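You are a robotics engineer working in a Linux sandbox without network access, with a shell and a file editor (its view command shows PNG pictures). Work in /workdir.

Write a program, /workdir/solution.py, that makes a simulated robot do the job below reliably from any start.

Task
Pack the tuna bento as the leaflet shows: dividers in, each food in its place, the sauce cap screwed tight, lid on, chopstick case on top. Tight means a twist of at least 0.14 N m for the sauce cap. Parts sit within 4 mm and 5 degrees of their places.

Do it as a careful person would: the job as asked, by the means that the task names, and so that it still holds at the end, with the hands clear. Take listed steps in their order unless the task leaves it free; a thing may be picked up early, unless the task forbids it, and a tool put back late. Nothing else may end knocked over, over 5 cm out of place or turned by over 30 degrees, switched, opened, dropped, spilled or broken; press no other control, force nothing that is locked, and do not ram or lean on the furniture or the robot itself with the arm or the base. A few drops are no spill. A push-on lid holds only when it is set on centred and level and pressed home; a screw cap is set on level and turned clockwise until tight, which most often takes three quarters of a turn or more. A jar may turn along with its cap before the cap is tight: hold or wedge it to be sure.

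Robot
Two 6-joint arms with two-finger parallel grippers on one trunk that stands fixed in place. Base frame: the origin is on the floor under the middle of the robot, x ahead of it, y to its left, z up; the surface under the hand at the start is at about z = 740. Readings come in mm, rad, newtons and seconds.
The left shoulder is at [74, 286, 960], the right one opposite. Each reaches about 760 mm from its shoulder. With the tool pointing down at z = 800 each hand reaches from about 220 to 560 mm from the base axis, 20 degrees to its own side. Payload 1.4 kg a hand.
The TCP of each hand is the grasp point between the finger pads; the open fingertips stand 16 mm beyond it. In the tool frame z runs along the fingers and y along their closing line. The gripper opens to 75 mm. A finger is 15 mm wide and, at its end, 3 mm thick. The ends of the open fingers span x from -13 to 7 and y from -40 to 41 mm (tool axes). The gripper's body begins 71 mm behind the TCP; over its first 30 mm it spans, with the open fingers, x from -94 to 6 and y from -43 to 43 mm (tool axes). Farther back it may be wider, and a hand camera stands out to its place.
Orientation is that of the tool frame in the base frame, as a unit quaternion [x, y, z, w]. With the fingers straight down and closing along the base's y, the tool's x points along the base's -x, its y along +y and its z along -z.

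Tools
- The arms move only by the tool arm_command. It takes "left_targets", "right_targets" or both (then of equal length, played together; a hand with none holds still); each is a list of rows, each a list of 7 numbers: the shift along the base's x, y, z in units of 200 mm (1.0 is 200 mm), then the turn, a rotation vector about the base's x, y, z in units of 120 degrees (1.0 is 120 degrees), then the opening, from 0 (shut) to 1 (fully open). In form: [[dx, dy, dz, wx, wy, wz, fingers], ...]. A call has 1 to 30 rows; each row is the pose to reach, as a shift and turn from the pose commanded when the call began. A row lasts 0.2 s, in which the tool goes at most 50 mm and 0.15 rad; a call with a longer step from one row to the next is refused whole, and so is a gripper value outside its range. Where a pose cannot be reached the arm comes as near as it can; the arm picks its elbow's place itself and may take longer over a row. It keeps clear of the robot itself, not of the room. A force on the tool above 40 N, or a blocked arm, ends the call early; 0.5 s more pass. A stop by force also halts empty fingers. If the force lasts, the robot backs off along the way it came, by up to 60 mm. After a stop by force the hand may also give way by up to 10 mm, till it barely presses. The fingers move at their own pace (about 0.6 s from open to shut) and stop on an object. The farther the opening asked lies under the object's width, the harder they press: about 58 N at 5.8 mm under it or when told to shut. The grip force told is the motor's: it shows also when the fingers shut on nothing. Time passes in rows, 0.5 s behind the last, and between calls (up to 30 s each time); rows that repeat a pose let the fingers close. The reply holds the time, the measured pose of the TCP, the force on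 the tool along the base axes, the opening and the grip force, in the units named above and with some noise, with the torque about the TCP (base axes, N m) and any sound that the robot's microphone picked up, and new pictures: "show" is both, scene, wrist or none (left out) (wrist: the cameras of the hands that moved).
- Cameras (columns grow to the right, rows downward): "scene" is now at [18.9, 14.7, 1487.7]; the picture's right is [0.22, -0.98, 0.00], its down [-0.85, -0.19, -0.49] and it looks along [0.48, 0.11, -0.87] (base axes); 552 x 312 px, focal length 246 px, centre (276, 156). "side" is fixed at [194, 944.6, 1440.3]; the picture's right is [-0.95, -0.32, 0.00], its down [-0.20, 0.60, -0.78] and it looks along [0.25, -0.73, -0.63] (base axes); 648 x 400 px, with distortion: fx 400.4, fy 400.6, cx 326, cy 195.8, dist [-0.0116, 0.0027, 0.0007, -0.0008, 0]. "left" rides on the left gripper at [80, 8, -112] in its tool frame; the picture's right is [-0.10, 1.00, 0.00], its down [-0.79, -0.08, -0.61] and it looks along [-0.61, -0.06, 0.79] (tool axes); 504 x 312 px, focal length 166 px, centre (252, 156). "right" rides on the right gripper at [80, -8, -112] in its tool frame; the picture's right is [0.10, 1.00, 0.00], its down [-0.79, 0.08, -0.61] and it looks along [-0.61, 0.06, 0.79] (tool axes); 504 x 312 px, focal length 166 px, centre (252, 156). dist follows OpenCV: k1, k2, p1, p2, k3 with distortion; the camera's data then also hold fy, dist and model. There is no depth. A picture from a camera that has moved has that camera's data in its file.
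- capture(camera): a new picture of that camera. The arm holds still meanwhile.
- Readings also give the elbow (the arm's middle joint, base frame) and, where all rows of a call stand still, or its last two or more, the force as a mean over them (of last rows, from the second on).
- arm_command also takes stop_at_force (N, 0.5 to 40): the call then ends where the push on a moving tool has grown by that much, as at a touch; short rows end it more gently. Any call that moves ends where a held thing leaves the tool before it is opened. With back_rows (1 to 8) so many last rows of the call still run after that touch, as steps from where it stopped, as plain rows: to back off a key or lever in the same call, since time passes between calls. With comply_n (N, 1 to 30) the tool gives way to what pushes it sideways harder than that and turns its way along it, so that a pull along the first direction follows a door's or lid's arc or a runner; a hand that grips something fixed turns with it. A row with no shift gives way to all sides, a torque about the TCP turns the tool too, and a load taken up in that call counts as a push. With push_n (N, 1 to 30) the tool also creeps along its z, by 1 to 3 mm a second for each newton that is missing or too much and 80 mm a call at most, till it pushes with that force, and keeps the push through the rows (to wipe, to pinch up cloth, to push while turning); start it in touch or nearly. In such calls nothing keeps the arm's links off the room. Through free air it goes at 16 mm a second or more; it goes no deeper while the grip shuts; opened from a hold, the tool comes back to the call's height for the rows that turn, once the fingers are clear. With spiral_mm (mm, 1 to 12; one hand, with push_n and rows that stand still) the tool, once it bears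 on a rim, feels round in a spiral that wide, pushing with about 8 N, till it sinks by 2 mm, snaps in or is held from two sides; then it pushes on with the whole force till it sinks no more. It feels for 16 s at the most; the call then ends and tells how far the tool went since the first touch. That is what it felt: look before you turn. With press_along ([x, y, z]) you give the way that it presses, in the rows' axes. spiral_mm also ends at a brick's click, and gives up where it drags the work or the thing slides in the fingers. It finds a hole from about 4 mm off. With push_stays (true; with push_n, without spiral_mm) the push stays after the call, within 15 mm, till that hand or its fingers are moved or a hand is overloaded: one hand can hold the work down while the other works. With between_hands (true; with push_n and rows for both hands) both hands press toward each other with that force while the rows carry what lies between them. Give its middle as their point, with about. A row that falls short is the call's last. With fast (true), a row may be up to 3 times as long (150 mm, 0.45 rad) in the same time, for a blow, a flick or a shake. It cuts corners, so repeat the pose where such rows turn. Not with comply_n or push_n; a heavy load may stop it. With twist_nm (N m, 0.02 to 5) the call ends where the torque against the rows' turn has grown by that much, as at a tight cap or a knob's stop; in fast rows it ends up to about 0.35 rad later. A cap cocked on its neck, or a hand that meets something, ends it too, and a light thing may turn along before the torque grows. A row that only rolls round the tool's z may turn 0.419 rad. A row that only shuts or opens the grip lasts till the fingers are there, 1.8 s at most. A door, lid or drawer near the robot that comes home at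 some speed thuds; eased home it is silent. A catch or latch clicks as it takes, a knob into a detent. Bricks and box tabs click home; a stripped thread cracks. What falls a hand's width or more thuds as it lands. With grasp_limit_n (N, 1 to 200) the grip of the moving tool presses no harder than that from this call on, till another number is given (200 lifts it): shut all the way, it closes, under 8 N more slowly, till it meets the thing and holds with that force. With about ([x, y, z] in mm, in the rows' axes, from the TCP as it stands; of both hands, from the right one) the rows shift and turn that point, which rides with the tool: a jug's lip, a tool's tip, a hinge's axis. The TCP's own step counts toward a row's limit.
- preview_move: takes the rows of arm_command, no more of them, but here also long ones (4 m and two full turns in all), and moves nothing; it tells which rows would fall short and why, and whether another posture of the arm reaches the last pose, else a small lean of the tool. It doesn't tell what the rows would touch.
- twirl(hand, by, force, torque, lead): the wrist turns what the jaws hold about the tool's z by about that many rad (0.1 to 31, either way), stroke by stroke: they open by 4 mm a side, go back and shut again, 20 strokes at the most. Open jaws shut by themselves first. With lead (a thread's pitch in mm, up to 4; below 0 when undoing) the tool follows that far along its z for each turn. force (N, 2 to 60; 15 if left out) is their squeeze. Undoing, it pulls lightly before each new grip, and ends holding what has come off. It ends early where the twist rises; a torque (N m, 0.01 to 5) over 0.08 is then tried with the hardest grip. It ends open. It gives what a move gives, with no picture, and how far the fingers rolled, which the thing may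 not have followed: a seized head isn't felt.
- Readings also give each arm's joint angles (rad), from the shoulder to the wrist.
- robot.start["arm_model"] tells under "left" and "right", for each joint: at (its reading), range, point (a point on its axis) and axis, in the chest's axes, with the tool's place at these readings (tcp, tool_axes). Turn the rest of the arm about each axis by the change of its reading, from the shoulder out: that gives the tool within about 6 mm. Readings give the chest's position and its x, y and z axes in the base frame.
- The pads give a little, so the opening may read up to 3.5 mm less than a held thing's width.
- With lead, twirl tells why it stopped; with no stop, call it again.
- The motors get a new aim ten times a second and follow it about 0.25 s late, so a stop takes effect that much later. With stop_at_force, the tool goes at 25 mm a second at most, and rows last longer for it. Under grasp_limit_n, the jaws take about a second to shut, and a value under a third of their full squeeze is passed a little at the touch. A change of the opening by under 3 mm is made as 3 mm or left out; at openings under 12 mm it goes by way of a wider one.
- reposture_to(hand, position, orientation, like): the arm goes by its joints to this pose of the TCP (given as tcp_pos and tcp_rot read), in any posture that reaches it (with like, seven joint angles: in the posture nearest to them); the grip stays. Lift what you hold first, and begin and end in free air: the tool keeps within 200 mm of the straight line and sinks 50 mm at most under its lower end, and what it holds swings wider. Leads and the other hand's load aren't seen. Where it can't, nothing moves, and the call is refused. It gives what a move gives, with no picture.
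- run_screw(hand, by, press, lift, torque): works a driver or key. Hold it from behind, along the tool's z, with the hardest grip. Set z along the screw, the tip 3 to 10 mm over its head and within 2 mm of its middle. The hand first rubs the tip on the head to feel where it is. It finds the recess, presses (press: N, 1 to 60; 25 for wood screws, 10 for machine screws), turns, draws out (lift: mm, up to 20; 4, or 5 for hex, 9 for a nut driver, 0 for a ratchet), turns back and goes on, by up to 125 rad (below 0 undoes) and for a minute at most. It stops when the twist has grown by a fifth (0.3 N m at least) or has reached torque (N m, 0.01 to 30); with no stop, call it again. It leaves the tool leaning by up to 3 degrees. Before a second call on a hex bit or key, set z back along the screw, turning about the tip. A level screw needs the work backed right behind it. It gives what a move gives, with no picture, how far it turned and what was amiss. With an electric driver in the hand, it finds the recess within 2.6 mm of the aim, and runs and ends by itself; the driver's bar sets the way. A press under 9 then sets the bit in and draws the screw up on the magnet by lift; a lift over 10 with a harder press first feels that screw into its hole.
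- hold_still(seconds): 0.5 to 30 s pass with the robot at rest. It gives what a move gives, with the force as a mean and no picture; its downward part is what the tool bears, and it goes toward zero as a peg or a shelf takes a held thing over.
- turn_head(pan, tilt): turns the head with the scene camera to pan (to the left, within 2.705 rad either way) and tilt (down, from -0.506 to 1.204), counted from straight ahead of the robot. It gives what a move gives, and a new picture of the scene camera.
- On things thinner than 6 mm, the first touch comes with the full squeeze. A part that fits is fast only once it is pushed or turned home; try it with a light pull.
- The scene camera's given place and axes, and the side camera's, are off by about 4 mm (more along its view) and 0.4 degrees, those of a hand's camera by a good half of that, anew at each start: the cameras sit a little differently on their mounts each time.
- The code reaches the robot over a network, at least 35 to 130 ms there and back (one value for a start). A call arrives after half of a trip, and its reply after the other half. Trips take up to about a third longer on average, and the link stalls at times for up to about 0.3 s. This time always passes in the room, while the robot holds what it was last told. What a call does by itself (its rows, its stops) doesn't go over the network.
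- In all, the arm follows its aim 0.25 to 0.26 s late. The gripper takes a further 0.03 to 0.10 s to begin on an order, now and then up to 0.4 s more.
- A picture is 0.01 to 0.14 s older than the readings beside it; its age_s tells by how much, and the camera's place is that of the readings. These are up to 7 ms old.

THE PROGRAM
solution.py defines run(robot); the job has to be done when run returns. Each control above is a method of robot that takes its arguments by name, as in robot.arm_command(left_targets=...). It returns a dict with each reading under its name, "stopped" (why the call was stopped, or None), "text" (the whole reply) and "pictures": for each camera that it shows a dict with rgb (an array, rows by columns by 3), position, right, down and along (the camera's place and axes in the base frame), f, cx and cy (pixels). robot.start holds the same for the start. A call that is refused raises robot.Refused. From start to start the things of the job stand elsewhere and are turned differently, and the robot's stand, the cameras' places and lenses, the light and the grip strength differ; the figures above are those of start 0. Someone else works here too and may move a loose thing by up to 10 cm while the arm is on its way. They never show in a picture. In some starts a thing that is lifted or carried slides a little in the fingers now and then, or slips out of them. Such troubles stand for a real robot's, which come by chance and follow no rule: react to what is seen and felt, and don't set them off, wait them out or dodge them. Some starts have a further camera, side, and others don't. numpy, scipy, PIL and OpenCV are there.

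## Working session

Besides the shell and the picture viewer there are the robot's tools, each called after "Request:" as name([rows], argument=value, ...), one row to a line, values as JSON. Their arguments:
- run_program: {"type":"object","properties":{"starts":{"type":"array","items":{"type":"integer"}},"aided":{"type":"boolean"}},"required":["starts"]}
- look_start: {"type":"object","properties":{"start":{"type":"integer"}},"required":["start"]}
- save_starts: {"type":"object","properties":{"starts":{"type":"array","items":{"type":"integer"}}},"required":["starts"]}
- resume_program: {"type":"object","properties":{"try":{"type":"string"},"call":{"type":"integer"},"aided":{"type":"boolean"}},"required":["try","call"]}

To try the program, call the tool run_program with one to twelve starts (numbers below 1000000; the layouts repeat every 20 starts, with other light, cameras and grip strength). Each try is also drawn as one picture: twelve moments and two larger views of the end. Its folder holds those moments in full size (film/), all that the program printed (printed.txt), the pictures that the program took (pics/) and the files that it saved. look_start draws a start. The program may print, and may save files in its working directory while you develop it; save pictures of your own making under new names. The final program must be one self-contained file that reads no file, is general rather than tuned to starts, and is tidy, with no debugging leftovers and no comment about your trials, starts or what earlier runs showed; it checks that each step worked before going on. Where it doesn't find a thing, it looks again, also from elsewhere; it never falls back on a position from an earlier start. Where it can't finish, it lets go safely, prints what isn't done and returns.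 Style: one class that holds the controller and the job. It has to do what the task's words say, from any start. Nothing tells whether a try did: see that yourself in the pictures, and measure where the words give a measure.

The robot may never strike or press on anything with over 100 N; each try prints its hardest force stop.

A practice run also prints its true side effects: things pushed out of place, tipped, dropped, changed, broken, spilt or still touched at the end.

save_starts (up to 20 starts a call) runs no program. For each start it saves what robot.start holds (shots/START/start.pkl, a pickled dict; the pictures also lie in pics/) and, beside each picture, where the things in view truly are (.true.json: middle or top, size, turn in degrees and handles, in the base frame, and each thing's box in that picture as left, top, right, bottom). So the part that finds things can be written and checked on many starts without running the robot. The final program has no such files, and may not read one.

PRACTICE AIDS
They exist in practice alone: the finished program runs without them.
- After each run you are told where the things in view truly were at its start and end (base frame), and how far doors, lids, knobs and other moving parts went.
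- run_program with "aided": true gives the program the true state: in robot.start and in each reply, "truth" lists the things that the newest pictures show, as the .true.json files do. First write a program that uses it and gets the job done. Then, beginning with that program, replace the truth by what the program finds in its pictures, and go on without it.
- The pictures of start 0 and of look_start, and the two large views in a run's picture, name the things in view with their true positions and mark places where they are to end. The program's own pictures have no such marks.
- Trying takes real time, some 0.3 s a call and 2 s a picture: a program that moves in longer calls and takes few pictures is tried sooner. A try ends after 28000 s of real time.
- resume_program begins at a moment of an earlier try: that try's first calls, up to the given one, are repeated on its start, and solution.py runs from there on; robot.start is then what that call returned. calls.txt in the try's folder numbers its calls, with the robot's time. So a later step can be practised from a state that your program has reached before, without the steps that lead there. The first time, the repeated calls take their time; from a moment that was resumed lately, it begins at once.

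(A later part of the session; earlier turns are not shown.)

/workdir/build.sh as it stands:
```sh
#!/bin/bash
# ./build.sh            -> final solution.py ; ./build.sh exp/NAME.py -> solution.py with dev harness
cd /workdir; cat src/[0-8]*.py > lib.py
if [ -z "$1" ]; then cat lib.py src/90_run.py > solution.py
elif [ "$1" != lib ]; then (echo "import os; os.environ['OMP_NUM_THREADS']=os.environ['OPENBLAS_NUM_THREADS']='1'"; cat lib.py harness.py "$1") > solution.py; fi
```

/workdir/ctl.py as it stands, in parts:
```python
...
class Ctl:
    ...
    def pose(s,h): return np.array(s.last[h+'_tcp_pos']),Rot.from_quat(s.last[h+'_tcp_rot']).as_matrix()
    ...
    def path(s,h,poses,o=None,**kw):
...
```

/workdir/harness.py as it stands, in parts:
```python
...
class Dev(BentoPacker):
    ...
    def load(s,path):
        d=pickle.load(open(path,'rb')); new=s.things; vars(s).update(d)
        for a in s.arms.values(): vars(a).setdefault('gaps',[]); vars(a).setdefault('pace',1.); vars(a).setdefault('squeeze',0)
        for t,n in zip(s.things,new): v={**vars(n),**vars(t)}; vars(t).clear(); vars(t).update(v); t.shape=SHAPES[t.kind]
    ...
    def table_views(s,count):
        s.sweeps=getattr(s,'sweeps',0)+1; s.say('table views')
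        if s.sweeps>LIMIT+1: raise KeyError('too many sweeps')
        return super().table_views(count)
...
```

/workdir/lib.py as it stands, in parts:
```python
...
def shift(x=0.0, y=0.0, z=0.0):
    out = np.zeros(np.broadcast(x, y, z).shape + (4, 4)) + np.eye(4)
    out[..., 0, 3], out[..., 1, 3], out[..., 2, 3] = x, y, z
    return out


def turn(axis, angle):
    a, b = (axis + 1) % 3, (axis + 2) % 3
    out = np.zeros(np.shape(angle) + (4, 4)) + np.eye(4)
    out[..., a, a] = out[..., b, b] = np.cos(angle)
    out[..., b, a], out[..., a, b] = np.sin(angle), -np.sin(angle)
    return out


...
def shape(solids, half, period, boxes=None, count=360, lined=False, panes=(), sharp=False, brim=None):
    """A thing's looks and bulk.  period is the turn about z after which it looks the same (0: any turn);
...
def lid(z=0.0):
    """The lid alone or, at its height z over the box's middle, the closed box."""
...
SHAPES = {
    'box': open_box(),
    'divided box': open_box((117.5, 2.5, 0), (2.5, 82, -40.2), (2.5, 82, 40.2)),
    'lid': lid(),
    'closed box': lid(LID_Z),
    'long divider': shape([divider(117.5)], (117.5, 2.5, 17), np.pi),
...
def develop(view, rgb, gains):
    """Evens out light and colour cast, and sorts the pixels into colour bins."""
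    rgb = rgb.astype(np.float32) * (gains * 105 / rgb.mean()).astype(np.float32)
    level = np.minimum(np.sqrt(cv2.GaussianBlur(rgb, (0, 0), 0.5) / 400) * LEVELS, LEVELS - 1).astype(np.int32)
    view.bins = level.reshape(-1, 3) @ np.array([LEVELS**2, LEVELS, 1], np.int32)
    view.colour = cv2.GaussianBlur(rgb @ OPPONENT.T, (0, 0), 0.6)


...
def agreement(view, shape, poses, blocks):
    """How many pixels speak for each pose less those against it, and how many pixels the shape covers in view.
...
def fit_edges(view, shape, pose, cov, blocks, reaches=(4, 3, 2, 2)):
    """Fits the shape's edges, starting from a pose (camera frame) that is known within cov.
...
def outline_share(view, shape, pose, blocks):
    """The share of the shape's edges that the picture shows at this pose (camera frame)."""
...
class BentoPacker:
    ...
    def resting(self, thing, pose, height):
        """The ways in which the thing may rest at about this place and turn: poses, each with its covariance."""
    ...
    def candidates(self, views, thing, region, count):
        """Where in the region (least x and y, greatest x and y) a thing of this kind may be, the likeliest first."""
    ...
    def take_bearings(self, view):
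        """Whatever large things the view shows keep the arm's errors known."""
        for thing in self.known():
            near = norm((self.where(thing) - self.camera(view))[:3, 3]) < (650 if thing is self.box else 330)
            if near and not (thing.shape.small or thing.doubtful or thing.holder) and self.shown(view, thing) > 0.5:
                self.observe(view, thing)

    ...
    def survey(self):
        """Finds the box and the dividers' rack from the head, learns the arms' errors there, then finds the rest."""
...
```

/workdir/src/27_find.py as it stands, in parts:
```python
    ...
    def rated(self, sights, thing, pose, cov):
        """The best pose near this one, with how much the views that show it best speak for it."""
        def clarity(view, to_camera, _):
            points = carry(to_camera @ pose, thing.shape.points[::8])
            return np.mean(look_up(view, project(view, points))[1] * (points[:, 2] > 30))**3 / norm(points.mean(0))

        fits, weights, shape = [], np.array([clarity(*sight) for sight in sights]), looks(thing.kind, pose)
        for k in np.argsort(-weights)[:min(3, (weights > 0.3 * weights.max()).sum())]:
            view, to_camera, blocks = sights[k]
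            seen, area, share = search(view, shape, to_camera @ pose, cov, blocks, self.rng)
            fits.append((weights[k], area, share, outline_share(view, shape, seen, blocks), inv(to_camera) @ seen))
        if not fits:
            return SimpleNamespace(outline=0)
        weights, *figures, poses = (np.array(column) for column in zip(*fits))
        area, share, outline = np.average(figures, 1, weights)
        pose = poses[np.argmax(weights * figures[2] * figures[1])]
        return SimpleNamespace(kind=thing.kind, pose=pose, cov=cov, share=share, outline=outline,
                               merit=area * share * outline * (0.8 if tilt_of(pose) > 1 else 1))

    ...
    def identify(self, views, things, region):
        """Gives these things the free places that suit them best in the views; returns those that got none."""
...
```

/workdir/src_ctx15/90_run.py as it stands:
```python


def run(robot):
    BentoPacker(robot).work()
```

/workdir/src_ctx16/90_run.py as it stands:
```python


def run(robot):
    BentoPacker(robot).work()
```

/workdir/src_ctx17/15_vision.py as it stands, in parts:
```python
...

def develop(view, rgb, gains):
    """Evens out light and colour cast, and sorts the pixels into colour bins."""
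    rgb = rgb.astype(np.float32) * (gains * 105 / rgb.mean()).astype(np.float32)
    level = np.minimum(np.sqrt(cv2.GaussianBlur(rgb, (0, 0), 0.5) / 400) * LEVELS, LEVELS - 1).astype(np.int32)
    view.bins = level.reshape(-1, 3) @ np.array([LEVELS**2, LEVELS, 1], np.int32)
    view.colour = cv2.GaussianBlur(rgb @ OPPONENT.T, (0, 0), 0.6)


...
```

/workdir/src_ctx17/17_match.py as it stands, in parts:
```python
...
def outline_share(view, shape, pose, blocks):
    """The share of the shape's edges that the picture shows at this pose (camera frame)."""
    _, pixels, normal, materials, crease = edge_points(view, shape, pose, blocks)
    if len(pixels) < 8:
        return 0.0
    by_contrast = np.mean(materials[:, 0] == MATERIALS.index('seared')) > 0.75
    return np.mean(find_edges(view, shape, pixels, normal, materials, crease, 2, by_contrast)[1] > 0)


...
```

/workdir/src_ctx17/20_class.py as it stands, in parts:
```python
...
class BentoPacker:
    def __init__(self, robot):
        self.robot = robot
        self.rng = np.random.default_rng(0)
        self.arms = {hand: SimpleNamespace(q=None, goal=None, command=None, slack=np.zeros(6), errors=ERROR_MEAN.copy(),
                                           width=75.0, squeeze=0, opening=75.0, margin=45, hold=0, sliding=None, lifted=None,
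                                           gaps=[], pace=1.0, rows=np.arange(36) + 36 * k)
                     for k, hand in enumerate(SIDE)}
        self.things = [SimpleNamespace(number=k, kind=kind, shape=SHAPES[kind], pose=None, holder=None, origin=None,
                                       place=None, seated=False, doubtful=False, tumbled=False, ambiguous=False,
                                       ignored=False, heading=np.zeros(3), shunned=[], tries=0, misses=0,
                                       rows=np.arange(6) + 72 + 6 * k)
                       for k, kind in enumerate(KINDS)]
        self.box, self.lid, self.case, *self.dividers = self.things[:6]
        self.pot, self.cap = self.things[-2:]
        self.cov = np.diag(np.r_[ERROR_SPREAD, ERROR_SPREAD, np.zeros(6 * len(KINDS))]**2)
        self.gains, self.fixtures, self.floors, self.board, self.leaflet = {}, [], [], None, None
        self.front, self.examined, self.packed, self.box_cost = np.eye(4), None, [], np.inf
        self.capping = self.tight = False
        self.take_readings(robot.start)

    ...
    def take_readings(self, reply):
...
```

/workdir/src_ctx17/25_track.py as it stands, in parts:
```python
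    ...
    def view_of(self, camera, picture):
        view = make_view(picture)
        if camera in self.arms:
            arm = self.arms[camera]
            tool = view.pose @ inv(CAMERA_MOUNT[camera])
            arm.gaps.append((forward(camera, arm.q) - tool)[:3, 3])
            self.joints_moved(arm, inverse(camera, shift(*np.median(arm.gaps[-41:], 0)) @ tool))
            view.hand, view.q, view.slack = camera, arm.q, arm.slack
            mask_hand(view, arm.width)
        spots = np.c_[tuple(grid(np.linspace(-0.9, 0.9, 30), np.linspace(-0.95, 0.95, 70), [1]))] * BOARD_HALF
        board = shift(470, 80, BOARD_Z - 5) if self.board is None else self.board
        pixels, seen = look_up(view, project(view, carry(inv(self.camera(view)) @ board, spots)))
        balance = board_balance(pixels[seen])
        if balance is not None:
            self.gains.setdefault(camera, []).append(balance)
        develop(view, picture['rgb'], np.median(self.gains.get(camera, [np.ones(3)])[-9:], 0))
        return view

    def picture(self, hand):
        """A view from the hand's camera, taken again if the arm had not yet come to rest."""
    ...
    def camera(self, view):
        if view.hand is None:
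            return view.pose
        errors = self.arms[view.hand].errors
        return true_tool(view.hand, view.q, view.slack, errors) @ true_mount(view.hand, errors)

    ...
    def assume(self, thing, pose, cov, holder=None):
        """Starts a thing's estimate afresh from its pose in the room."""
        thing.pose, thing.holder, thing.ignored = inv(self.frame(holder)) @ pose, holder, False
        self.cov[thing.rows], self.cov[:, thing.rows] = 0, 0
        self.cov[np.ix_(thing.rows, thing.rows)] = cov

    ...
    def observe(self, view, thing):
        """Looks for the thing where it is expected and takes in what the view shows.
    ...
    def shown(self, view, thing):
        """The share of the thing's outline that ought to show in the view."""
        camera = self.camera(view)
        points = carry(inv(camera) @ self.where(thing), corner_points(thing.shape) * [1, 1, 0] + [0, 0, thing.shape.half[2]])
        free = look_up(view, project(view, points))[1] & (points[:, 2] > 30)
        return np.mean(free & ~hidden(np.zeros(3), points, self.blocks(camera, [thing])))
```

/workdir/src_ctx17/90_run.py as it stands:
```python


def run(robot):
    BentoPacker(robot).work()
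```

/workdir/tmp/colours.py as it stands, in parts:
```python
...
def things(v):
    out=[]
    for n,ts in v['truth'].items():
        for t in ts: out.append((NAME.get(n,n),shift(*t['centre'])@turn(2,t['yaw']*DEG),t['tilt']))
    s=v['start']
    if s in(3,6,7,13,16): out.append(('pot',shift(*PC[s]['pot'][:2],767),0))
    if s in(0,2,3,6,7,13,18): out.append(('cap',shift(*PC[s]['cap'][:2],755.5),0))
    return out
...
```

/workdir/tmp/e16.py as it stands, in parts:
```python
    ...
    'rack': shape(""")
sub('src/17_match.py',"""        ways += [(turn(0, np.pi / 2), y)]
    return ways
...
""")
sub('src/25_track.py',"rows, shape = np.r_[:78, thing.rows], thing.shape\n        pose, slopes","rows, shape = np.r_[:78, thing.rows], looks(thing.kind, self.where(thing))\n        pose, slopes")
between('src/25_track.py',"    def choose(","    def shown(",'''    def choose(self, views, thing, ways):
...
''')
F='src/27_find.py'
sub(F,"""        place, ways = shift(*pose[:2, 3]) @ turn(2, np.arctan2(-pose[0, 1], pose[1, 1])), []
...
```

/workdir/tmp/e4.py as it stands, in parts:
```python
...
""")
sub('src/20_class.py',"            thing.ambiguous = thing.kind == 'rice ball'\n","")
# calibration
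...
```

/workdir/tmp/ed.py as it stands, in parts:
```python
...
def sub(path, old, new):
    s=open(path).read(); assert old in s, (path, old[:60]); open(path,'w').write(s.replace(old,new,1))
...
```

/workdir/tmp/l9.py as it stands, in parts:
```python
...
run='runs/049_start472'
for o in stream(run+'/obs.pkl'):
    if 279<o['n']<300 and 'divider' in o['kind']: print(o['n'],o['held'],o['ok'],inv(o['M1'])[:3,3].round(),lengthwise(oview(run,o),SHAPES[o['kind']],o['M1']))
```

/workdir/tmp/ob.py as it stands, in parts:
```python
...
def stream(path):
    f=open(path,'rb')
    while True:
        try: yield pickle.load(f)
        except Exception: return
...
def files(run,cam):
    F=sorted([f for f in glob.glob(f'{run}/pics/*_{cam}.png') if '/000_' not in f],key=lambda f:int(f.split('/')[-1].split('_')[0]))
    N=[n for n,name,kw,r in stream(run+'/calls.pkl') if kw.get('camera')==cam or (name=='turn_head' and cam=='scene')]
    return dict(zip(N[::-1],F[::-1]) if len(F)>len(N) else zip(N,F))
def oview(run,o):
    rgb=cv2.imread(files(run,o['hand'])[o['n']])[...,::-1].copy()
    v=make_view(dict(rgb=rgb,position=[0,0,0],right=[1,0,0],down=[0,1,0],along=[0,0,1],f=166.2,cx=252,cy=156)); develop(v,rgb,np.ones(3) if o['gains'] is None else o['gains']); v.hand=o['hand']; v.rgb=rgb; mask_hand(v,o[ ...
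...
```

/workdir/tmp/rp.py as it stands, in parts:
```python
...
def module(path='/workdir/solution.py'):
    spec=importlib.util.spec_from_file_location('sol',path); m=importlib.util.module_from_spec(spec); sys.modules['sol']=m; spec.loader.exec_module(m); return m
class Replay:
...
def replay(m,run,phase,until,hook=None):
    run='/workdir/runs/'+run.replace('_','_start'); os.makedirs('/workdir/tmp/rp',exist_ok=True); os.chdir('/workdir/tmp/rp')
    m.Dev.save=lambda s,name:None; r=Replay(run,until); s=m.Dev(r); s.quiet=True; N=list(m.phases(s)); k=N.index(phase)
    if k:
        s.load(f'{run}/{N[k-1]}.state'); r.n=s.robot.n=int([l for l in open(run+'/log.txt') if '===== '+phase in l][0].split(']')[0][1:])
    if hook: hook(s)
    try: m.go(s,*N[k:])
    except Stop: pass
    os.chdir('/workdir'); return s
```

```bash
cd /workdir; grep -n "COLOURS" -A32 src/10_shapes.py | sed -n 1,24p | cut -c1-170; grep -n "'lid'" -B1 -A6 src/10_shapes.py | cut -c1-200; sed -n 150,290p src/15_vision.py | cut -c1-200
```

```text
5:COLOURS = {
6-    'board': (0, 3.4, 7.6, 16, 0.7, 0.9, -0.4, -0.3, 0.6),
7-    'table': (-24, 8.3, 10.1, 18, 1.3, 1.2, -0.6, -0.35, 0.7),
8-    'floor': (-115, 17, 9, 25, 4, 2, -0.3, -0.2, 0.8),
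9-    'grey': (-45, 0, 0.5, 35, 1.3, 2, -0.2, -0.2, 0.6),
10-    'red': (-77, 52, 4, 28, 7, 1.2, -0.65, 0, 0.26),
11-    'black': (-130, 1.5, 6, 40, 2, 4, 0, -0.5, 0.4),
12-    'brown': (-115, 10, 6, 30, 4.5, 3, -0.7, -0.4, 0.3),
13-    'flesh': (-45, 28, -0.7, 22, 7, 1.3, -0.85, 0.4, -0.5),
14-    'fat': (15, 6, 3.3, 20, 1.8, 1.3, -0.5, -0.3, 0),
15-    'crust': (-75, 10, 11, 30, 2.8, 2.8, -0.7, -0.8, 0.7),
16-    'yellow': (-3, 5.5, 21, 26, 2.4, 3.5, -0.78, -0.2, 0.5),
17-    'white': (15, 0, 2, 22, 0.9, 1.5, -0.37, -0.59, -0.1),
18-    'green': (-41, -9.7, 19, 30, 4.6, 7, 0.3, -0.41, -0.9),
19-    'pink': (-10, 11, 0.7, 28, 2.1, 1.5, -0.57, -0.31, -0.16),
20-}
21-# Glossy materials mirror what is around them, and so may look like any of several others.
22-GLOSSY = {'lacquer': ('red', 'flesh', 'pink'), 'lacquer side': ('red', 'flesh', 'brown', 'floor', 'crust'),
23-          'black lacquer': ('black', 'grey'), 'rice': ('white', 'grey'),
24-          'glazed flesh': ('flesh', 'pink'), 'glazed fat': ('fat', 'white'),
25-          'dark crust': ('crust', 'brown', 'floor'), 'dark gloss': ('brown', 'floor'), 'glare': ('black', 'grey', 'white')}
26:MATERIALS = list(COLOURS) + list(GLOSSY) + ['seared', 'sauce', 'mirror', 'lining', 'ridge']
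27-
28-
135-    'divided box': open_box((117.5, 2.5, 0), (2.5, 82, -40.2), (2.5, 82, 40.2)),
136:    'lid': lid(),
137-    'closed box': lid(LID_Z),
138-    'long divider': shape([divider(117.5)], (117.5, 2.5, 17), np.pi),
139-    'short divider': shape([divider(82)], (82, 2.5, 17), np.pi),
140-    **{f'fallen {size} divider': shape([block(x, 17, 0, 2.5, 'lacquer', turn(0, np.pi / 2))], (x, 2.5, 17), np.pi,
141-                                       sharp=True) for size, x in (('long', 117.5), ('short', 82))},
142-    'rack': shape([divider(x, y, 'lacquer side') for x, y in ((117.5, 38), (82, 0), (82, -38))], (117.5, 40, 17),
    crease = facing[sides[:, 1]] | shape.lined
    shows = facing[sides[:, 0]] & (~crease | (np.diff(shape.material[sides])[:, 0] != 0))
    length = np.cumsum(norm(shape.ends[:, 1] - shape.ends[:, 0], axis=1) * shows)
    count = int(np.clip(length[-1] / 2, 2, 240))
    along = (np.arange(count) + 0.5) / count * length[-1]
    edge = np.searchsorted(length, along)
    tangent = unit(shape.ends[edge, 1] - shape.ends[edge, 0])
    points = shape.ends[edge, 1] - tangent * (length[edge] - along)[:, None]
    seen = carry(pose, points)
    pixels = project(view, seen)
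    normal = unit(project(view, carry(pose, points + tangent)) - pixels)[:, ::-1] * [1, -1]
    inward = project(view, carry(pose, points + unit(shape.middle[sides[edge, 0]] - points))) - pixels
    normal *= -np.sign((inward * normal).sum(1, keepdims=True))
    keep = look_up(view, pixels)[1] & (seen[:, 2] > 30) & ~hidden(np.zeros(3), seen, blocks)
    keep &= ~behind_wall(shape, pose, points)
    return points[keep], pixels[keep], normal[keep], shape.material[sides[edge[keep]]], crease[edge[keep]]


def find_edges(view, shape, pixels, normal, materials, crease, reach, sharp=False):
    """Offset of the picture's edge along each normal, and its weight.

    The materials' likeness tells roughly where the edge is; the steepest change of colour tells exactly.
    With sharp, any strong change of colour counts too: shade and mirroring disguise the materials.
    A ridge is lighter than what lies beside it, and a lining begins where the picture turns red.
    """
    steps = np.arange(-reach - 3, reach + 3.01, 0.5)
    line = (pixels[:, None] + normal[:, None] * steps[:, None]).astype(np.float32)
    bins, seen = look_up(view, line)
    colour = cv2.remap(view.colour, line[..., 0], line[..., 1], cv2.INTER_CUBIC, borderMode=cv2.BORDER_REPLICATE)
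    belongs = np.where(crease[:, None], (LIKENESS[materials[:, :1], bins] - LIKENESS[materials[:, 1:], bins]) / 2,
                       LIKENESS[np.unique(shape.material)[:, None, None], bins].max(0))
    drop = sum(belongs[:, 6 - k:len(steps) - 6 - k] - belongs[:, 6 + k:len(steps) - 6 + k] for k in (1, 2, 3, 4)) / 8
    if sharp:
        contrast = norm(colour[:, 3:-9] - colour[:, 9:-3], axis=2) / (colour[:, 6:-6, 2] + 15)
        drop = np.maximum(drop, 0.3 * drop) + 0.7 * np.tanh(contrast / 0.4)
    ridge = (materials == MATERIALS.index('ridge')) @ [1, -1]
    light = np.log(colour[..., 2].clip(0) + 15) * ridge[:, None]
    drop = np.where(ridge[:, None], np.tanh((light[:, 3:-9] - light[:, 9:-3]) / 0.3), drop)
    rows = np.arange(len(pixels))[:, None]
    rough = (drop * (1 - 0.3 * (steps[6:-6] / reach)**2)).argmax(1)[:, None] + 6
    near = colour[rows, rough + np.arange(-6, 7)]
    change = near[:, 2:5].sum(1) - near[:, 8:11].sum(1)
    if shape.lined:
        change = np.where(ridge[:, None], ridge[:, None] * [0, 0.5, 1], [-1, 0, 0])
    profile = (near * unit(change)[:, None]).sum(-1)
    slope = profile[:, :-4] - profile[:, 4:]
    peak = slope[:, 1:-1].argmax(1)[:, None] + 1
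    before, top, after = slope[rows, peak + [-1, 0, 1]].T
    offset = steps[rough + peak - 4][:, 0] + (before - after) / 4 / np.minimum(before - 2 * top + after, -1e-3)
    good = (top > 4) & (top >= np.maximum(before, after)) & seen[rows, rough + [-3, 3]].all(1)
    good &= drop[rows, rough - 6][:, 0] > 0.25
    return np.where(good, offset, 0), good / (0.3 + abs(ridge) + 5 / np.maximum(top, 1))**2


def fit_edges(view, shape, pose, cov, blocks, reaches=(4, 3, 2, 2)):
    """Fits the shape's edges, starting from a pose (camera frame) that is known within cov.

    Returns the pose that the edges alone ask for, its information matrix and the share of edge points found.
    A seventh unknown takes up how much blur widens the outline.
    """
    prior = np.zeros((7, 7))
    prior[:6, :6], prior[6, 6] = inv(cov + 1e-8 * np.eye(6)), 1 / 0.45**2
    state = np.zeros(7)
    for reach in reaches:
        now = pose @ twist(state[:6])
        points, pixels, normal, materials, crease = edge_points(view, shape, now, blocks)
        if len(points) < 12:
            return pose, np.zeros((6, 6)), 0.0
        offset, weight = find_edges(view, shape, pixels, normal, materials, crease, reach, shape.sharp)
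        seen = carry(now, points)
        pull = np.c_[normal, -(normal * seen[:, :2]).sum(1) / seen[:, 2]] * view.f / seen[:, 2:] @ now[:3, :3]
        slopes = np.c_[pull, np.cross(points, pull), ~crease | shape.lined]
        wanted = offset + slopes[:, :6] @ state[:6]
        for _ in range(4):
            miss = wanted - slopes @ state
            weighted = slopes.T * weight * min(1, 60 / len(points)) / (1 + (miss / (0.25 * reach))**2)
            info, force = weighted @ slopes, weighted @ wanted
            state = np.linalg.solve(info + prior, force)
    hits, across = (weight > 0) & (abs(wanted - slopes @ state) < 0.9), abs(pull[:, 0]) > abs(pull[:, 1])
    worth = np.where((materials == MATERIALS.index('ridge')).any(1), 0.35, 1)
    share = min([hits @ worth / worth.sum()] + [1.4 * hits[some] @ worth[some] / worth[some].sum()
                                                for some in (across, ~across) if shape.lined and some.sum() > 25])
    blur = info[:6, 6] / (info[6, 6] + prior[6, 6])
    info, force = info[:6, :6] - np.outer(blur, info[6, :6]), force[:6] - blur * force[6]
    return pose @ twist(np.linalg.solve(info + 1e-3 * prior[:6, :6], force + 1e-3 * prior[:6, :6] @ state[:6])), \
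        info, share


def centre_on(view, shape, pose):
    """Centres the outline of a thing's top on the bright patch that a view from straight above shows there.

    Shade makes the patch smaller than the top, so all sides may lie inward by the same unknown amount.
    Returns the pose (camera frame) and the contrast at the outline.
    """
    x, y, _ = shape.half
    side, sign, along = grid(np.arange(4) * np.pi / 2, [-1, 1], np.linspace(0.3, 0.68, 6) * bool(shape.period))
    angle = side if shape.period else np.arange(48) * np.pi / 24
    normal = np.c_[np.cos(angle), np.sin(angle)]
    points = (normal + (sign * along)[:, None] * normal[:, ::-1]) * [x, y]
    levers = np.c_[normal, points[:, 0] * normal[:, 1] - points[:, 1] * normal[:, 0], -np.ones(48)]
    steps, green = np.arange(-14, 12, 0.25), view.colour @ inv(OPPONENT)[1]
    lines = np.dstack([points[:, None] + normal[:, None] * steps[:, None], np.full((48, len(steps)), shape.brim)])
    for span in (6, 1.5):
        pixels = project(view, carry(pose, lines)).astype(np.float32)
        light = cv2.remap(green, pixels[..., 0], pixels[..., 1], cv2.INTER_CUBIC, borderMode=cv2.BORDER_REPLICATE)
        fall = np.tanh((np.roll(light, 4, 1) - np.roll(light, -4, 1)) / (1.2 * np.quantile(light[:, 40:56], 0.85) + 20))
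        shifts = np.linspace(-span, span, 13)
        moves = np.c_[tuple(grid(shifts, shifts, shifts[::2] / 40 * bool(shape.period), np.arange(-0.5, 2.6, 0.5)))]
        scores = fall[np.arange(48), np.rint((moves @ levers.T - steps[0]) * 4).astype(int).clip(0, len(steps) - 1)].mean(1)
        dx, dy, yaw, _ = np.average(moves, 0, np.exp((scores - scores.max()) / 0.012))
        pose = pose @ shift(dx, dy) @ turn(2, yaw)
    return pose, scores.max()


def lengthwise(view, shape, pose):
    """How far along its length a divider lies from this pose, by where its top ceases to differ from what lies on
    either side of it.  It is 0 unless the camera is over one end, and that shows clearly."""
    eye, steps = inv(pose)[:3, 3], np.arange(-24, 25)
    lines = np.c_[tuple(grid(np.sign(eye[0]) * (shape.half[0] + steps), [-6, 0, 6], shape.half[2]))].reshape(-1, 3, 3)
    pixels = project(view, carry(pose, lines)).astype(np.float32)
    if unit(eye - lines)[..., 2].min() < 0.85 or eye[2] > 220 or not look_up(view, pixels[:36])[1].all():
        return 0
    colour = cv2.remap(view.colour, pixels[..., 0], pixels[..., 1], cv2.INTER_LINEAR, borderMode=cv2.BORDER_REPLICATE)
    contrast = np.log(norm(np.diff(colour, axis=1), axis=2).min(1) + 4)
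    drops = [min(np.median(contrast[:k]), contrast[k - 3:k].mean())
             - max(np.median(contrast[k + 2:]), contrast[k + 2:k + 5].mean()) for k in range(5, 42)]
    return np.sign(eye[0]) * (steps[5 + np.argmax(drops)] - 0.5) * (max(drops) > 0.6)


def swivel(view, pose):
    """By what angle a short divider is turned about its middle from this pose; 0 unless that shows clearly."""
    angle, aside = grid(np.arange(-16, 17) * DEG, [-1.5, 0, 1.5])
    lines = np.c_[tuple(grid(np.r_[-78:-12:3, 15:79:3], [-5, 0, 5], 17))]
    pixels = project(view, carry(pose @ shift(y=aside) @ turn(2, angle), lines)).astype(np.float32)
    seen = look_up(view, pixels)[1].reshape(len(angle), -1, 3).all(2)
    colour = cv2.remap(view.colour, pixels[..., 0], pixels[..., 1], cv2.INTER_LINEAR, borderMode=cv2.BORDER_REPLICATE)
    light = np.log((colour @ inv(OPPONENT)[0]).clip(0) + 20).reshape(len(angle), -1, 3)
    scores = (np.tanh((light[..., 1] - light[..., ::2].max(2)) / 0.2).clip(0) * seen).sum(1) / seen.sum(1).clip(30)
    return angle[scores.argmax()] * (seen.mean() > 0.5 and scores.max() > scores[abs(angle) < 1.5 * DEG].max() + 0.15)
```

```bash
cd /workdir; grep -n "^def lid" -A16 src/10_shapes.py | cut -c1-200; cat > tmp/cs.py <<'E'
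import glob,cv2,numpy as np,re,pickle
R={}
for d in sorted(glob.glob('/workdir/runs/0[2-5]*_start*')):
    n=int(d.split('start')[-1])
    for cam in('left','right'):
        F=sorted(glob.glob(f'{d}/pics/0[0-4]*_{cam}.png'))[1:9]
        if len(F)<6 or (n,cam) in R: continue
        st=[]
        for f in F:
            im=cv2.imread(f).astype(np.float32); g=im.mean(2)
            gr=lambda s:np.hypot(*np.gradient(cv2.GaussianBlur(g,(0,0),s)))
            a,b=gr(.6),gr(1.8); m=b>np.quantile(b,.97); m&=a>=cv2.dilate(a,np.ones((3,3)))*.9
            st.append([g.mean(),np.quantile(cv2.GaussianBlur(g,(0,0),1),.005)/g.mean()*105,(im.max(2)>=254).mean()*100,np.median(a[m]/b[m]),np.median(g[250:300,230:280])/g.mean()*105])
        R[n,cam]=np.median(st,0)
pickle.dump(R,open('/workdir/tmp/cams.pkl','wb'))
A=np.array(list(R.values())); np.set_printoptions(precision=2,suppress=True); print(len(A),'mean black sat sharp gripper'); print(np.quantile(A,[0,.02,.1,.5,.9,.98,1],axis=0))
for k in((607,'left'),(607,'right'),(606,'left'),(600,'left')): print(k,R[k])
print(sorted([(round(v[3],2),k,round(v[0])) for k,v in R.items() if k[1]=='left'])[:12])
print(sorted([(round(v[2],1),k,round(v[3],2)) for k,v in R.items() if k[1]=='left'])[-8:])
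E
python tmp/cs.py | sed 's/np.float32//g; s/np.float64//g'
```

```text
114:def lid(z=0.0):
115-    """The lid alone or, at its height z over the box's middle, the closed box."""
116-    rings = [(118.6, 83.1, 0, -11), (118.6, 83.1, 0, -5), (123.5, 88, 0, -5), (123.5, 88, 0, -1), (113.7, 78.2, 0, -1)]
117-    frame = solid([ring + ('black lacquer',) for ring in rings], shift(z=z), traced=[2, 3], posts=slice(0))
118-    rails = [((0, y, z + 5), (44.5, 1.8, 6)) for y in (-14.7, 14.7)]
119-    return shape([frame] + [block(x, y, 0, up, 'black lacquer', shift(*middle)) for middle, (x, y, up) in rails],
120-                 (123.5, 88, 27.5 if z else 11), np.pi, frame_boxes(123.5, 88, 10, -27.5 if z else -8, z - 1) + rails, 900,
121-                 panes=[((0, 0, z - 6), (118, 83, 5))], sharp=True)
122-
123-
124-def rice_ball():
125-    end = [(0, 0, 0, 24), (7, 6, 5, 24), (12, 11, 8, 22), (14.7, 13.7, 9.5, 18), (15.5, 14.5, 10, 12),
126-           (14.8, 13.8, 10, 5)]
127-    rings = [(x, y, r, -z) for x, y, r, z in end] + end[::-1]
128-    return shape([solid([ring + ('black' if k == 5 else 'rice',) for k, ring in enumerate(rings)],
129-                        turn(0, np.pi / 2))], (15.5, 24, 14.5), np.pi, brim=4)
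130-
140 mean black sat sharp gripper
[[ 75.6    8.1    0.     1.66  19.13]
 [ 82.68   8.56   0.     1.78  20.75]
 [ 85.88  10.14   0.     1.87  24.57]
 [ 99.03  12.81   0.03   2.2   32.58]
 [116.47  16.79   1.07   2.53  40.58]
 [125.35  17.89   8.23   2.62  47.28]
 [136.26  23.    11.83   2.67  50.92]]
(607, 'left') [106.74   8.23   0.     1.66  19.35]
(607, 'right') [124.44  10.92  11.83   2.12  27.24]
(606, 'left') [96.31 11.74  0.    2.1  42.64]
(600, 'left') [90.01 11.37  0.    2.01 22.08]
[((1.66), (607, 'left'), 107), ((1.77), (388, 'left'), 126), ((1.77), (496, 'left'), 110), ((1.79), (616, 'left'), 103), ((1.79), (618, 'left'), 136), ((1.81), (472, 'left'), 94), ((1.82), (132, 'left'), 87), ((1.82), (421, 'left'), 91), ((1.84), (207, 'left'), 116), ((1.87), (420, 'left'), 102), ((1.87), (448, 'left'), 109), ((1.89), (288, 'left'), 107)]
[((1.0), (361, 'left'), (2.26)), ((1.0), (605, 'left'), (2.11)), ((1.3), (247, 'left'), (2.28)), ((1.9), (109, 'left'), (2.47)), ((2.1), (497, 'left'), (2.15)), ((2.2), (486, 'left'), (2.5)), ((3.1), (207, 'left'), (1.84)), ((8.1), (618, 'left'), (1.79))]
```

```bash
cd /workdir; ./build.sh lib; cat > tmp/sh.py <<'E'
from ob import *
import lib
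def sharpness(rgb):
    grey = rgb.mean(2, dtype=np.float32)
    fine, coarse = (np.hypot(*np.gradient(cv2.GaussianBlur(grey, (0, 0), sigma))) for sigma in (0.6, 1.8))
    crest = (coarse > np.quantile(coarse, 0.97)) & (fine >= 0.9 * cv2.dilate(fine, np.ones((3, 3))))
    return np.median(fine[crest] / coarse[crest])
def sharpened(rgb,k,g,s=1.3):
    L=(rgb.astype(np.float32)/255)**g
    return 255*np.maximum(L+k*(L-cv2.GaussianBlur(L,(0,0),s)),.5**g*L)**(1/g)
rng=np.random.default_rng(0)
V=[(0,1),(.7,1),(1.4,1),(.7,2.2),(1.4,2.2)]
for r in sys.argv[1:]:
    run='runs/'+r.replace('_','_start'); O=[o for o in stream(run+'/obs.pkl') if o['hand']=='left' and o['ok'] and not o['held'] in('left','right')]
    K={}; [K.setdefault(o['kind'],[]).append(o) for o in O]; out={}; S=[]
    for kind,L in K.items():
        for o in L[::max(1,len(L)//5)][:5]:
            rgb=cv2.imread(files(run,'left')[o['n']])[...,::-1].copy(); row=[]; S.append([sharpness(sharpened(rgb,*v)) for v in V])
            for k,g in V:
                v=oview(run,o); develop(v,sharpened(rgb,k,g),o['gains']); sh=SHAPES[kind]
                a,c=agreement(v,sh,o['M1'][None],o['blocks']); seen,info,found=fit_edges(v,sh,o['M1'],4*o['cov']+np.diag([1,1,1,1e-4,1e-4,1e-4]),o['blocks'],(3,2,2))
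                row.append([a[0]/max(c[0],1),outline_share(v,sh,o['M1'],o['blocks']),found])
            out.setdefault('lid' if kind in('lid','closed box') else 'box' if 'box' in kind else 'div' if 'divider' in kind else kind if kind in('tuna','case') else 'small',[]).append(row)
    print(r,'sharp',np.median(S,0).round(2).tolist())
    for kind,R in out.items(): print('  %-5s'%kind,len(R),' | '.join('%5.2f %.2f %.2f'%tuple(x) for x in np.mean(R,0)))
E
python tmp/sh.py 052_607 052_616 052_618 052_602 2>&1 | sed 's/9999999[0-9]*\|0000000[0-9]*//g' | cut -c1-150
```

```text
052_607 sharp [1.6699999570846558, 1.8200000524520874, 1.9500000476837158, 1.8899999856948853, 2.0]
  box   5  0.50 0.99 0.98 |  0.50 0.99 0.98 |  0.51 0.99 0.98 |  0.52 0.99 0.97 |  0.53 0.98 0.96
  case  5  0.26 0.90 0.93 |  0.28 0.93 0.95 |  0.30 0.95 0.95 |  0.31 0.94 0.95 |  0.34 0.96 0.96
  div   10  0.51 0.83 0.77 |  0.53 0.85 0.80 |  0.53 0.84 0.79 |  0.55 0.85 0.79 |  0.55 0.85 0.79
052_616 sharp [1.7799999713897705, 1.9800000190734863, 2.140000104904175, 2.0399999618530273, 2.1600000858306885]
  box   10  0.54 0.87 0.81 |  0.55 0.87 0.83 |  0.55 0.88 0.82 |  0.56 0.88 0.83 |  0.56 0.88 0.81
  div   10  0.75 0.71 0.67 |  0.78 0.76 0.71 |  0.78 0.78 0.73 |  0.78 0.75 0.71 |  0.80 0.78 0.74
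  case  5  0.71 0.93 0.95 |  0.71 0.94 0.95 |  0.71 0.95 0.95 |  0.72 0.95 0.97 |  0.75 0.95 0.98
  lid   10  0.55 0.75 0.90 |  0.56 0.79 0.91 |  0.62 0.88 0.93 |  0.62 0.88 0.94 |  0.68 0.88 0.93
  tuna  5  0.54 0.68 0.83 |  0.52 0.73 0.83 |  0.50 0.73 0.83 |  0.49 0.73 0.83 |  0.45 0.76 0.84
  small 32  0.81 0.86 0.86 |  0.80 0.88 0.87 |  0.79 0.89 0.88 |  0.80 0.88 0.88 |  0.78 0.89 0.88
052_618 sharp [1.7799999713897705, 1.9800000190734863, 2.1500000953674316, 2.049999952316284, 2.1700000762939453]
  box   10  0.49 0.88 0.81 |  0.49 0.89 0.83 |  0.50 0.90 0.85 |  0.51 0.90 0.85 |  0.51 0.89 0.79
  div   10  0.66 0.78 0.73 |  0.67 0.83 0.79 |  0.69 0.85 0.81 |  0.69 0.82 0.78 |  0.70 0.85 0.81
  case  5  0.71 0.88 0.98 |  0.71 0.89 0.98 |  0.71 0.90 0.98 |  0.72 0.89 0.98 |  0.74 0.91 0.98
  tuna  5  0.60 0.67 0.86 |  0.60 0.72 0.89 |  0.59 0.74 0.89 |  0.58 0.72 0.89 |  0.58 0.76 0.89
  small 33  0.71 0.85 0.83 |  0.70 0.87 0.83 |  0.68 0.88 0.83 |  0.69 0.87 0.83 |  0.68 0.88 0.84
  lid   7  0.63 0.82 0.91 |  0.64 0.85 0.92 |  0.66 0.92 0.93 |  0.69 0.93 0.93 |  0.71 0.93 0.92
052_602 sharp [2.430000066757202, 2.8499999046325684, 3.0999999046325684, 2.7699999809265137, 2.890000104904175]
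  box   10  0.46 0.91 0.88 |  0.46 0.92 0.89 |  0.47 0.93 0.87 |  0.48 0.93 0.86 |  0.48 0.92 0.82
  div   10  0.75 0.83 0.76 |  0.78 0.87 0.79 |  0.78 0.87 0.80 |  0.78 0.86 0.78 |  0.77 0.87 0.80
  lid   10  0.63 0.82 0.90 |  0.69 0.90 0.92 |  0.72 0.92 0.92 |  0.71 0.91 0.91 |  0.72 0.92 0.92
  case  5  0.73 0.92 0.98 |  0.77 0.93 0.97 |  0.78 0.94 0.97 |  0.81 0.94 0.97 |  0.77 0.95 0.97
  tuna  5  0.67 0.85 0.94 |  0.65 0.86 0.95 |  0.64 0.88 0.95 |  0.61 0.86 0.94 |  0.56 0.87 0.94
  small 31  0.83 0.88 0.87 |  0.80 0.89 0.87 |  0.78 0.90 0.88 |  0.79 0.89 0.87 |  0.76 0.90 0.88
```

```bash
cd /workdir; cat > tmp/e1.py <<'E'
from ed import *
sub('src/15_vision.py','''def develop(view, rgb, gains):''','''def sharpness(rgb):
    """How much steeper the picture's strongest edges are than after a blur; over 2.15 for a sharp camera."""
    grey = rgb.mean(2, dtype=np.float32)
    fine, coarse = (np.hypot(*np.gradient(cv2.GaussianBlur(grey, (0, 0), sigma))) for sigma in (0.6, 1.8))
    crest = (coarse >= np.quantile(coarse, 0.97)) & (fine >= 0.9 * cv2.dilate(fine, np.ones((3, 3))))
    return np.median(fine[crest] / (coarse[crest] + 1e-3))


def sharpened(rgb, amount):
    light = rgb.astype(np.float32)**2.2
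    return np.maximum(light + float(amount) * (light - cv2.GaussianBlur(light, (0, 0), 1.3)), 0.22 * light)**(1 / 2.2)


def develop(view, rgb, gains):''')
sub('src/25_track.py','''        develop(view, picture['rgb'], np.median(self.gains.get(camera, [np.ones(3)])[-9:], 0))
''','''        self.blurs.setdefault(camera, []).append(2.15 - sharpness(picture['rgb']))
        rgb = sharpened(picture['rgb'], np.clip(3.2 * np.median(self.blurs[camera]), 0, 1.7))
        develop(view, rgb, np.median(self.gains.get(camera, [np.ones(3)])[-9:], 0))
''')
sub('src/20_class.py',"self.gains, self.fixtures, self.floors, self.board, self.leaflet = {}, [], [], None, None","self.gains, self.blurs, self.fixtures, self.floors, self.board, self.leaflet = {}, {}, [], [], None, None")
E
cd tmp && python e1.py; cd ..; ./build.sh exp/j1.py; cat > tmp/d3.py <<'E'
import sys; sys.path.insert(0,'/workdir/tmp')
from rp import *
m=module(); os.chdir('/workdir/tmp/rp'); run='/workdir/runs/052_start607'; r=Replay(run,9999); s=m.Dev(r); s.quiet=True; s.load(run+'/survey.state'); s.say=lambda *a:None
for a,b in((57,78),(79,101),(102,123),(124,146)):
    V=[]
    for n in range(a,b+1):
        if n not in r.calls: continue
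        s.robot.n=n
        if 'left_joint angles' in r.calls[n][3] and n not in r.files: s.take_readings(r.calls[n][3])
        if n in r.files: v=s.view_of(*r.picture(n)); s.take_bearings(v); V.append(v)
    old=s.rated; R=[]
    s.rated=lambda *a:(R.append(old(*a)),R[-1])[1]
    x,y=s.board[:2,3]; s.candidates(V,s.lid,np.array([x-210,y-560,x+230,y+680]),4); del s.rated
    print(len(V),[(e.pose[:2,3].round().tolist(),round(float(e.share),2),round(float(e.outline),2)) for e in R if e.outline])
    s.lid.pose=None
    for v in V:
        s.assume(s.lid,*s.resting(s.lid,m.shift(442,653,761)@m.turn(2,83*m.DEG),11)[0])
        if s.shown(v,s.lid)>.5: print('  obs %.2f'%s.observe(v,s.lid),np.round(s.stats[:2],2).tolist(),end='')
    print(); s.lid.pose=None
E
python tmp/d3.py 2>&1 | cut -c1-250 | tail -22
```

```text
10 [([443.0, 652.0], -0.33, 0.63), ([404.0, 622.0], -0.74, 0.19), ([441.0, 630.0], -0.59, 0.41), ([440.0, 601.0], -0.66, 0.34)]
  obs 0.63 [-0.36, 1.0]  obs 0.57 [-0.23, 0.92]  obs 0.60 [-0.12, 0.92]  obs 0.54 [-0.35, 0.84]
10 [([443.0, 654.0], -0.43, 0.54), ([404.0, 625.0], -0.63, 0.25), ([436.0, 618.0], -0.65, 0.35), ([433.0, 592.0], -0.65, 0.27)]
  obs 0.64 [-0.34, 0.99]  obs 0.56 [-0.15, 0.87]  obs 0.61 [-0.32, 0.96]  obs 0.59 [-0.49, 0.96]  obs 0.59 [-0.51, 0.92]  obs 0.59 [-0.43, 0.96]
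9 [([439.0, 654.0], -0.48, 0.52), ([400.0, 624.0], -0.62, 0.23), ([437.0, 628.0], -0.68, 0.33), ([442.0, 678.0], -0.67, 0.31)]
  obs 0.61 [-0.48, 0.98]  obs 0.59 [-0.33, 0.94]  obs 0.59 [-0.5, 0.9]
11 [([442.0, 660.0], -0.34, 0.56), ([398.0, 630.0], -0.62, 0.24), ([435.0, 618.0], -0.54, 0.36), ([440.0, 677.0], -0.53, 0.38)]
  obs 0.64 [-0.41, 0.96]  obs 0.66 [-0.36, 1.0]  obs 0.61 [-0.15, 0.98]  obs 0.53 [0.26, 0.88]  obs 0.57 [-0.34, 0.95]  obs 0.63 [-0.68, 0.99]
```

```bash
cd /workdir; cat > tmp/e1.py <<'E'
from ed import *
sub('src/17_match.py',"by_contrast = np.mean(","by_contrast = shape is SHAPES['lid'] or np.mean(")
sub('src/27_find.py','''        pose = poses[np.argmax(weights * figures[2] * figures[1])]
''','''        pose = poses[np.argmax(weights * figures[2] * figures[1].clip(0.01))]
        if thing is self.lid:  # its thin, glossy frame may take on any shade, so the outline counts most
            area, share = 1e4 * outline**2, 0.3 + 0.15 * share
''')
E
cd tmp && python e1.py; cd ..; ./build.sh exp/j1.py; python tmp/d3.py 2>&1 | cut -c1-250 | grep -v obs; cat > tmp/d4.py <<'E'
"""survey replays: lid / all things against truth from the report is not needed: compare with recorded survey.state"""
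import sys; sys.path.insert(0,'/workdir/tmp')
from rp import *
m=module(); os.chdir('/workdir/tmp/rp')
for a in sys.argv[1:]:
    run='/workdir/runs/'+a.replace('_','_start'); r=Replay(run,9999); s=m.Dev(r); s.quiet=True; s.load(run+'/survey.state'); s.say=lambda *a:None
    L=open(run+'/log.txt').read().splitlines(); num=lambda key:int([l for l in L if key in l][0].split(']')[0][1:]); V=[]
    old={t.number:None if t.pose is None else t.pose.copy() for t in s.things}
    for t in s.things[1:3]+s.things[6:]: t.pose=None
    for n in range(num('table views')-2,num('===== box')+1):
        if n not in r.calls: continue
        s.robot.n=n
        if 'left_joint angles' in r.calls[n][3] and n not in r.files: s.take_readings(r.calls[n][3])
        if n in r.files and n>num('table views'): v=s.view_of(*r.picture(n)); s.take_bearings(v); V.append(v)
    x,y=s.board[:2,3]; region=np.array([x-210,y-560,x+230,y+680])
    s.identify(V,[s.lid,s.case],region); s.identify(V,[t for t in s.things if t.shape.small],region); out=[]
    for t in s.things[1:3]+s.things[6:]:
        d=[np.linalg.norm((old[o.number]-t.pose)[:3,3]) for o in s.things if o.kind==t.kind and old[o.number] is not None] if t.pose is not None else None
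        if not d or min(d)>8: out.append((t.kind,None if t.pose is None else t.pose[:3,3].round().tolist(),'was',[old[o.number][:3,3].round().tolist() for o in s.things if o.kind==t.kind and old[o.number] is not None]))
    print(a,{k:round(float(np.median(v)),2) for k,v in s.blurs.items()},out,flush=True)
E
(python tmp/d4.py 052_600 052_601 052_602 052_603 052_604 052_605 > tmp/o1.txt 2>&1 &); python tmp/d4.py 052_606 052_607 052_611 052_616 052_617 052_618 2>&1 | cut -c1-330; sleep 5; cut -c1-330 tmp/o1.txt
```

```text
10 [([444.0, 653.0], 0.25, 0.92), ([406.0, 622.0], 0.19, 0.35), ([441.0, 630.0], 0.21, 0.64), ([437.0, 601.0], 0.2, 0.45)]
10 [([442.0, 652.0], 0.24, 0.93), ([406.0, 624.0], 0.21, 0.45), ([437.0, 619.0], 0.2, 0.57), ([432.0, 584.0], 0.2, 0.49)]
9 [([441.0, 652.0], 0.23, 0.94), ([400.0, 622.0], 0.21, 0.37), ([437.0, 628.0], 0.2, 0.54), ([442.0, 678.0], 0.2, 0.54)]
11 [([442.0, 651.0], 0.25, 0.95), ([398.0, 630.0], 0.21, 0.43), ([437.0, 616.0], 0.22, 0.62), ([446.0, 675.0], 0.22, 0.66)]
052_606 {'left': 0.05, 'right': -0.22} []
052_607 {'left': 0.49, 'right': 0.08} [('lid', [442.0, 651.0, 760.0], 'was', []), ('tuna', [397.0, -66.0, 758.0], 'was', [[466.0, -62.0, 758.0], [467.0, 762.0, 751.0], [524.0, 748.0, 751.0]]), ('tuna', [616.0, 327.0, 761.0], 'was', [[466.0, -62.0, 758.0], [467.0, 762.0, 751.0], [524.0, 748.0, 751.0]]), ('rice ball', None, 'was',
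052_611 {'left': 0.24, 'right': -0.32} []
052_616 {'left': 0.38, 'right': -0.5} [('case', [431.0, 210.0, 759.0], 'was', [[445.0, 210.0, 759.0]]), ('tuna', [219.0, -389.0, 751.0], 'was', [[414.0, -332.0, 758.0], [397.0, -386.0, 758.0], [220.0, -385.0, 761.0]]), ('pot', [193.0, 238.0, 758.0], 'was', [[186.0, 96.0, 758.0]])]
052_617 {'left': 0.09, 'right': -0.13} []
052_618 {'left': 0.35, 'right': 0.06} [('pot', [345.0, -306.0, 755.0], 'was', [[345.0, -297.0, 758.0]])]
052_600 {'left': 0.15, 'right': 0.24} []
052_601 {'left': -0.03, 'right': -0.04} []
052_602 {'left': -0.24, 'right': -0.47} []
052_603 {'left': -0.3, 'right': 0.34} []
052_604 {'left': -0.36, 'right': -0.1} []
052_605 {'left': 0.04, 'right': -0.06} []
```

```bash
cd /workdir; ls tmp/*.py | tr '\n' ' ' | sed 's/tmp\///g'; ls exp | tr '\n' ' '; grep -l "grasp_limit" exp/*
```

```text
armerr.py armfit.py b1.py b2.py b3.py b4.py boxfit.py c1.py c2.py calfit.py calres.py colfit.py colours.py crops.py crops2.py cs.py d1.py d2.py d3.py d4.py e1.py e16.py e2.py e3.py e4.py e40.py e41.py e42.py e43.py e5.py e6.py ed.py f1.py f2.py f3.py f4.py f5.py findpc.py fitleaf.py g1.py g2.py g3.py g4.py h1.py h2.py h3.py heads.py i1.py i10.py i11.py i2.py i3.py i4.py i5.py i6.py i7.py i8.py i9.py k1.py k2.py k3.py k4.py l1.py l2.py l7.py l8.py l9.py lag.py lid2.py lid3.py lidv.py m1.py m2.py m3.py m4.py m5.py m6.py mkviews.py n1.py o1.py o2.py ob.py off.py plan_leaf.py r1.py r2.py r3.py r4.py r5.py rp.py s1.py s2.py s9.py sh.py show.py sl.py sol033.py sol035.py sr.py sr2.py st.py st2.py t1.py t10.py t2.py t3.py t4.py t5.py t6.py t7.py t8.py t9.py top.py track.py u1.py u2.py u3.py u4.py u5.py u6.py v1.py v2.py v3.py v4.py v5.py w1.py x1.py x2.py x3.py x4.py y1.py y2.py y3.py y4.py c1.py d0.py d1.py d2.py d3.py data1.py e1.py e2.py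 e3.py e4.py e5.py e6.py g1.py g2.py g3.py j1.py j2.py j3.py k1.py m1.py m2.py s1.py t1.py exp/g1.py
exp/g2.py
exp/g3.py
```

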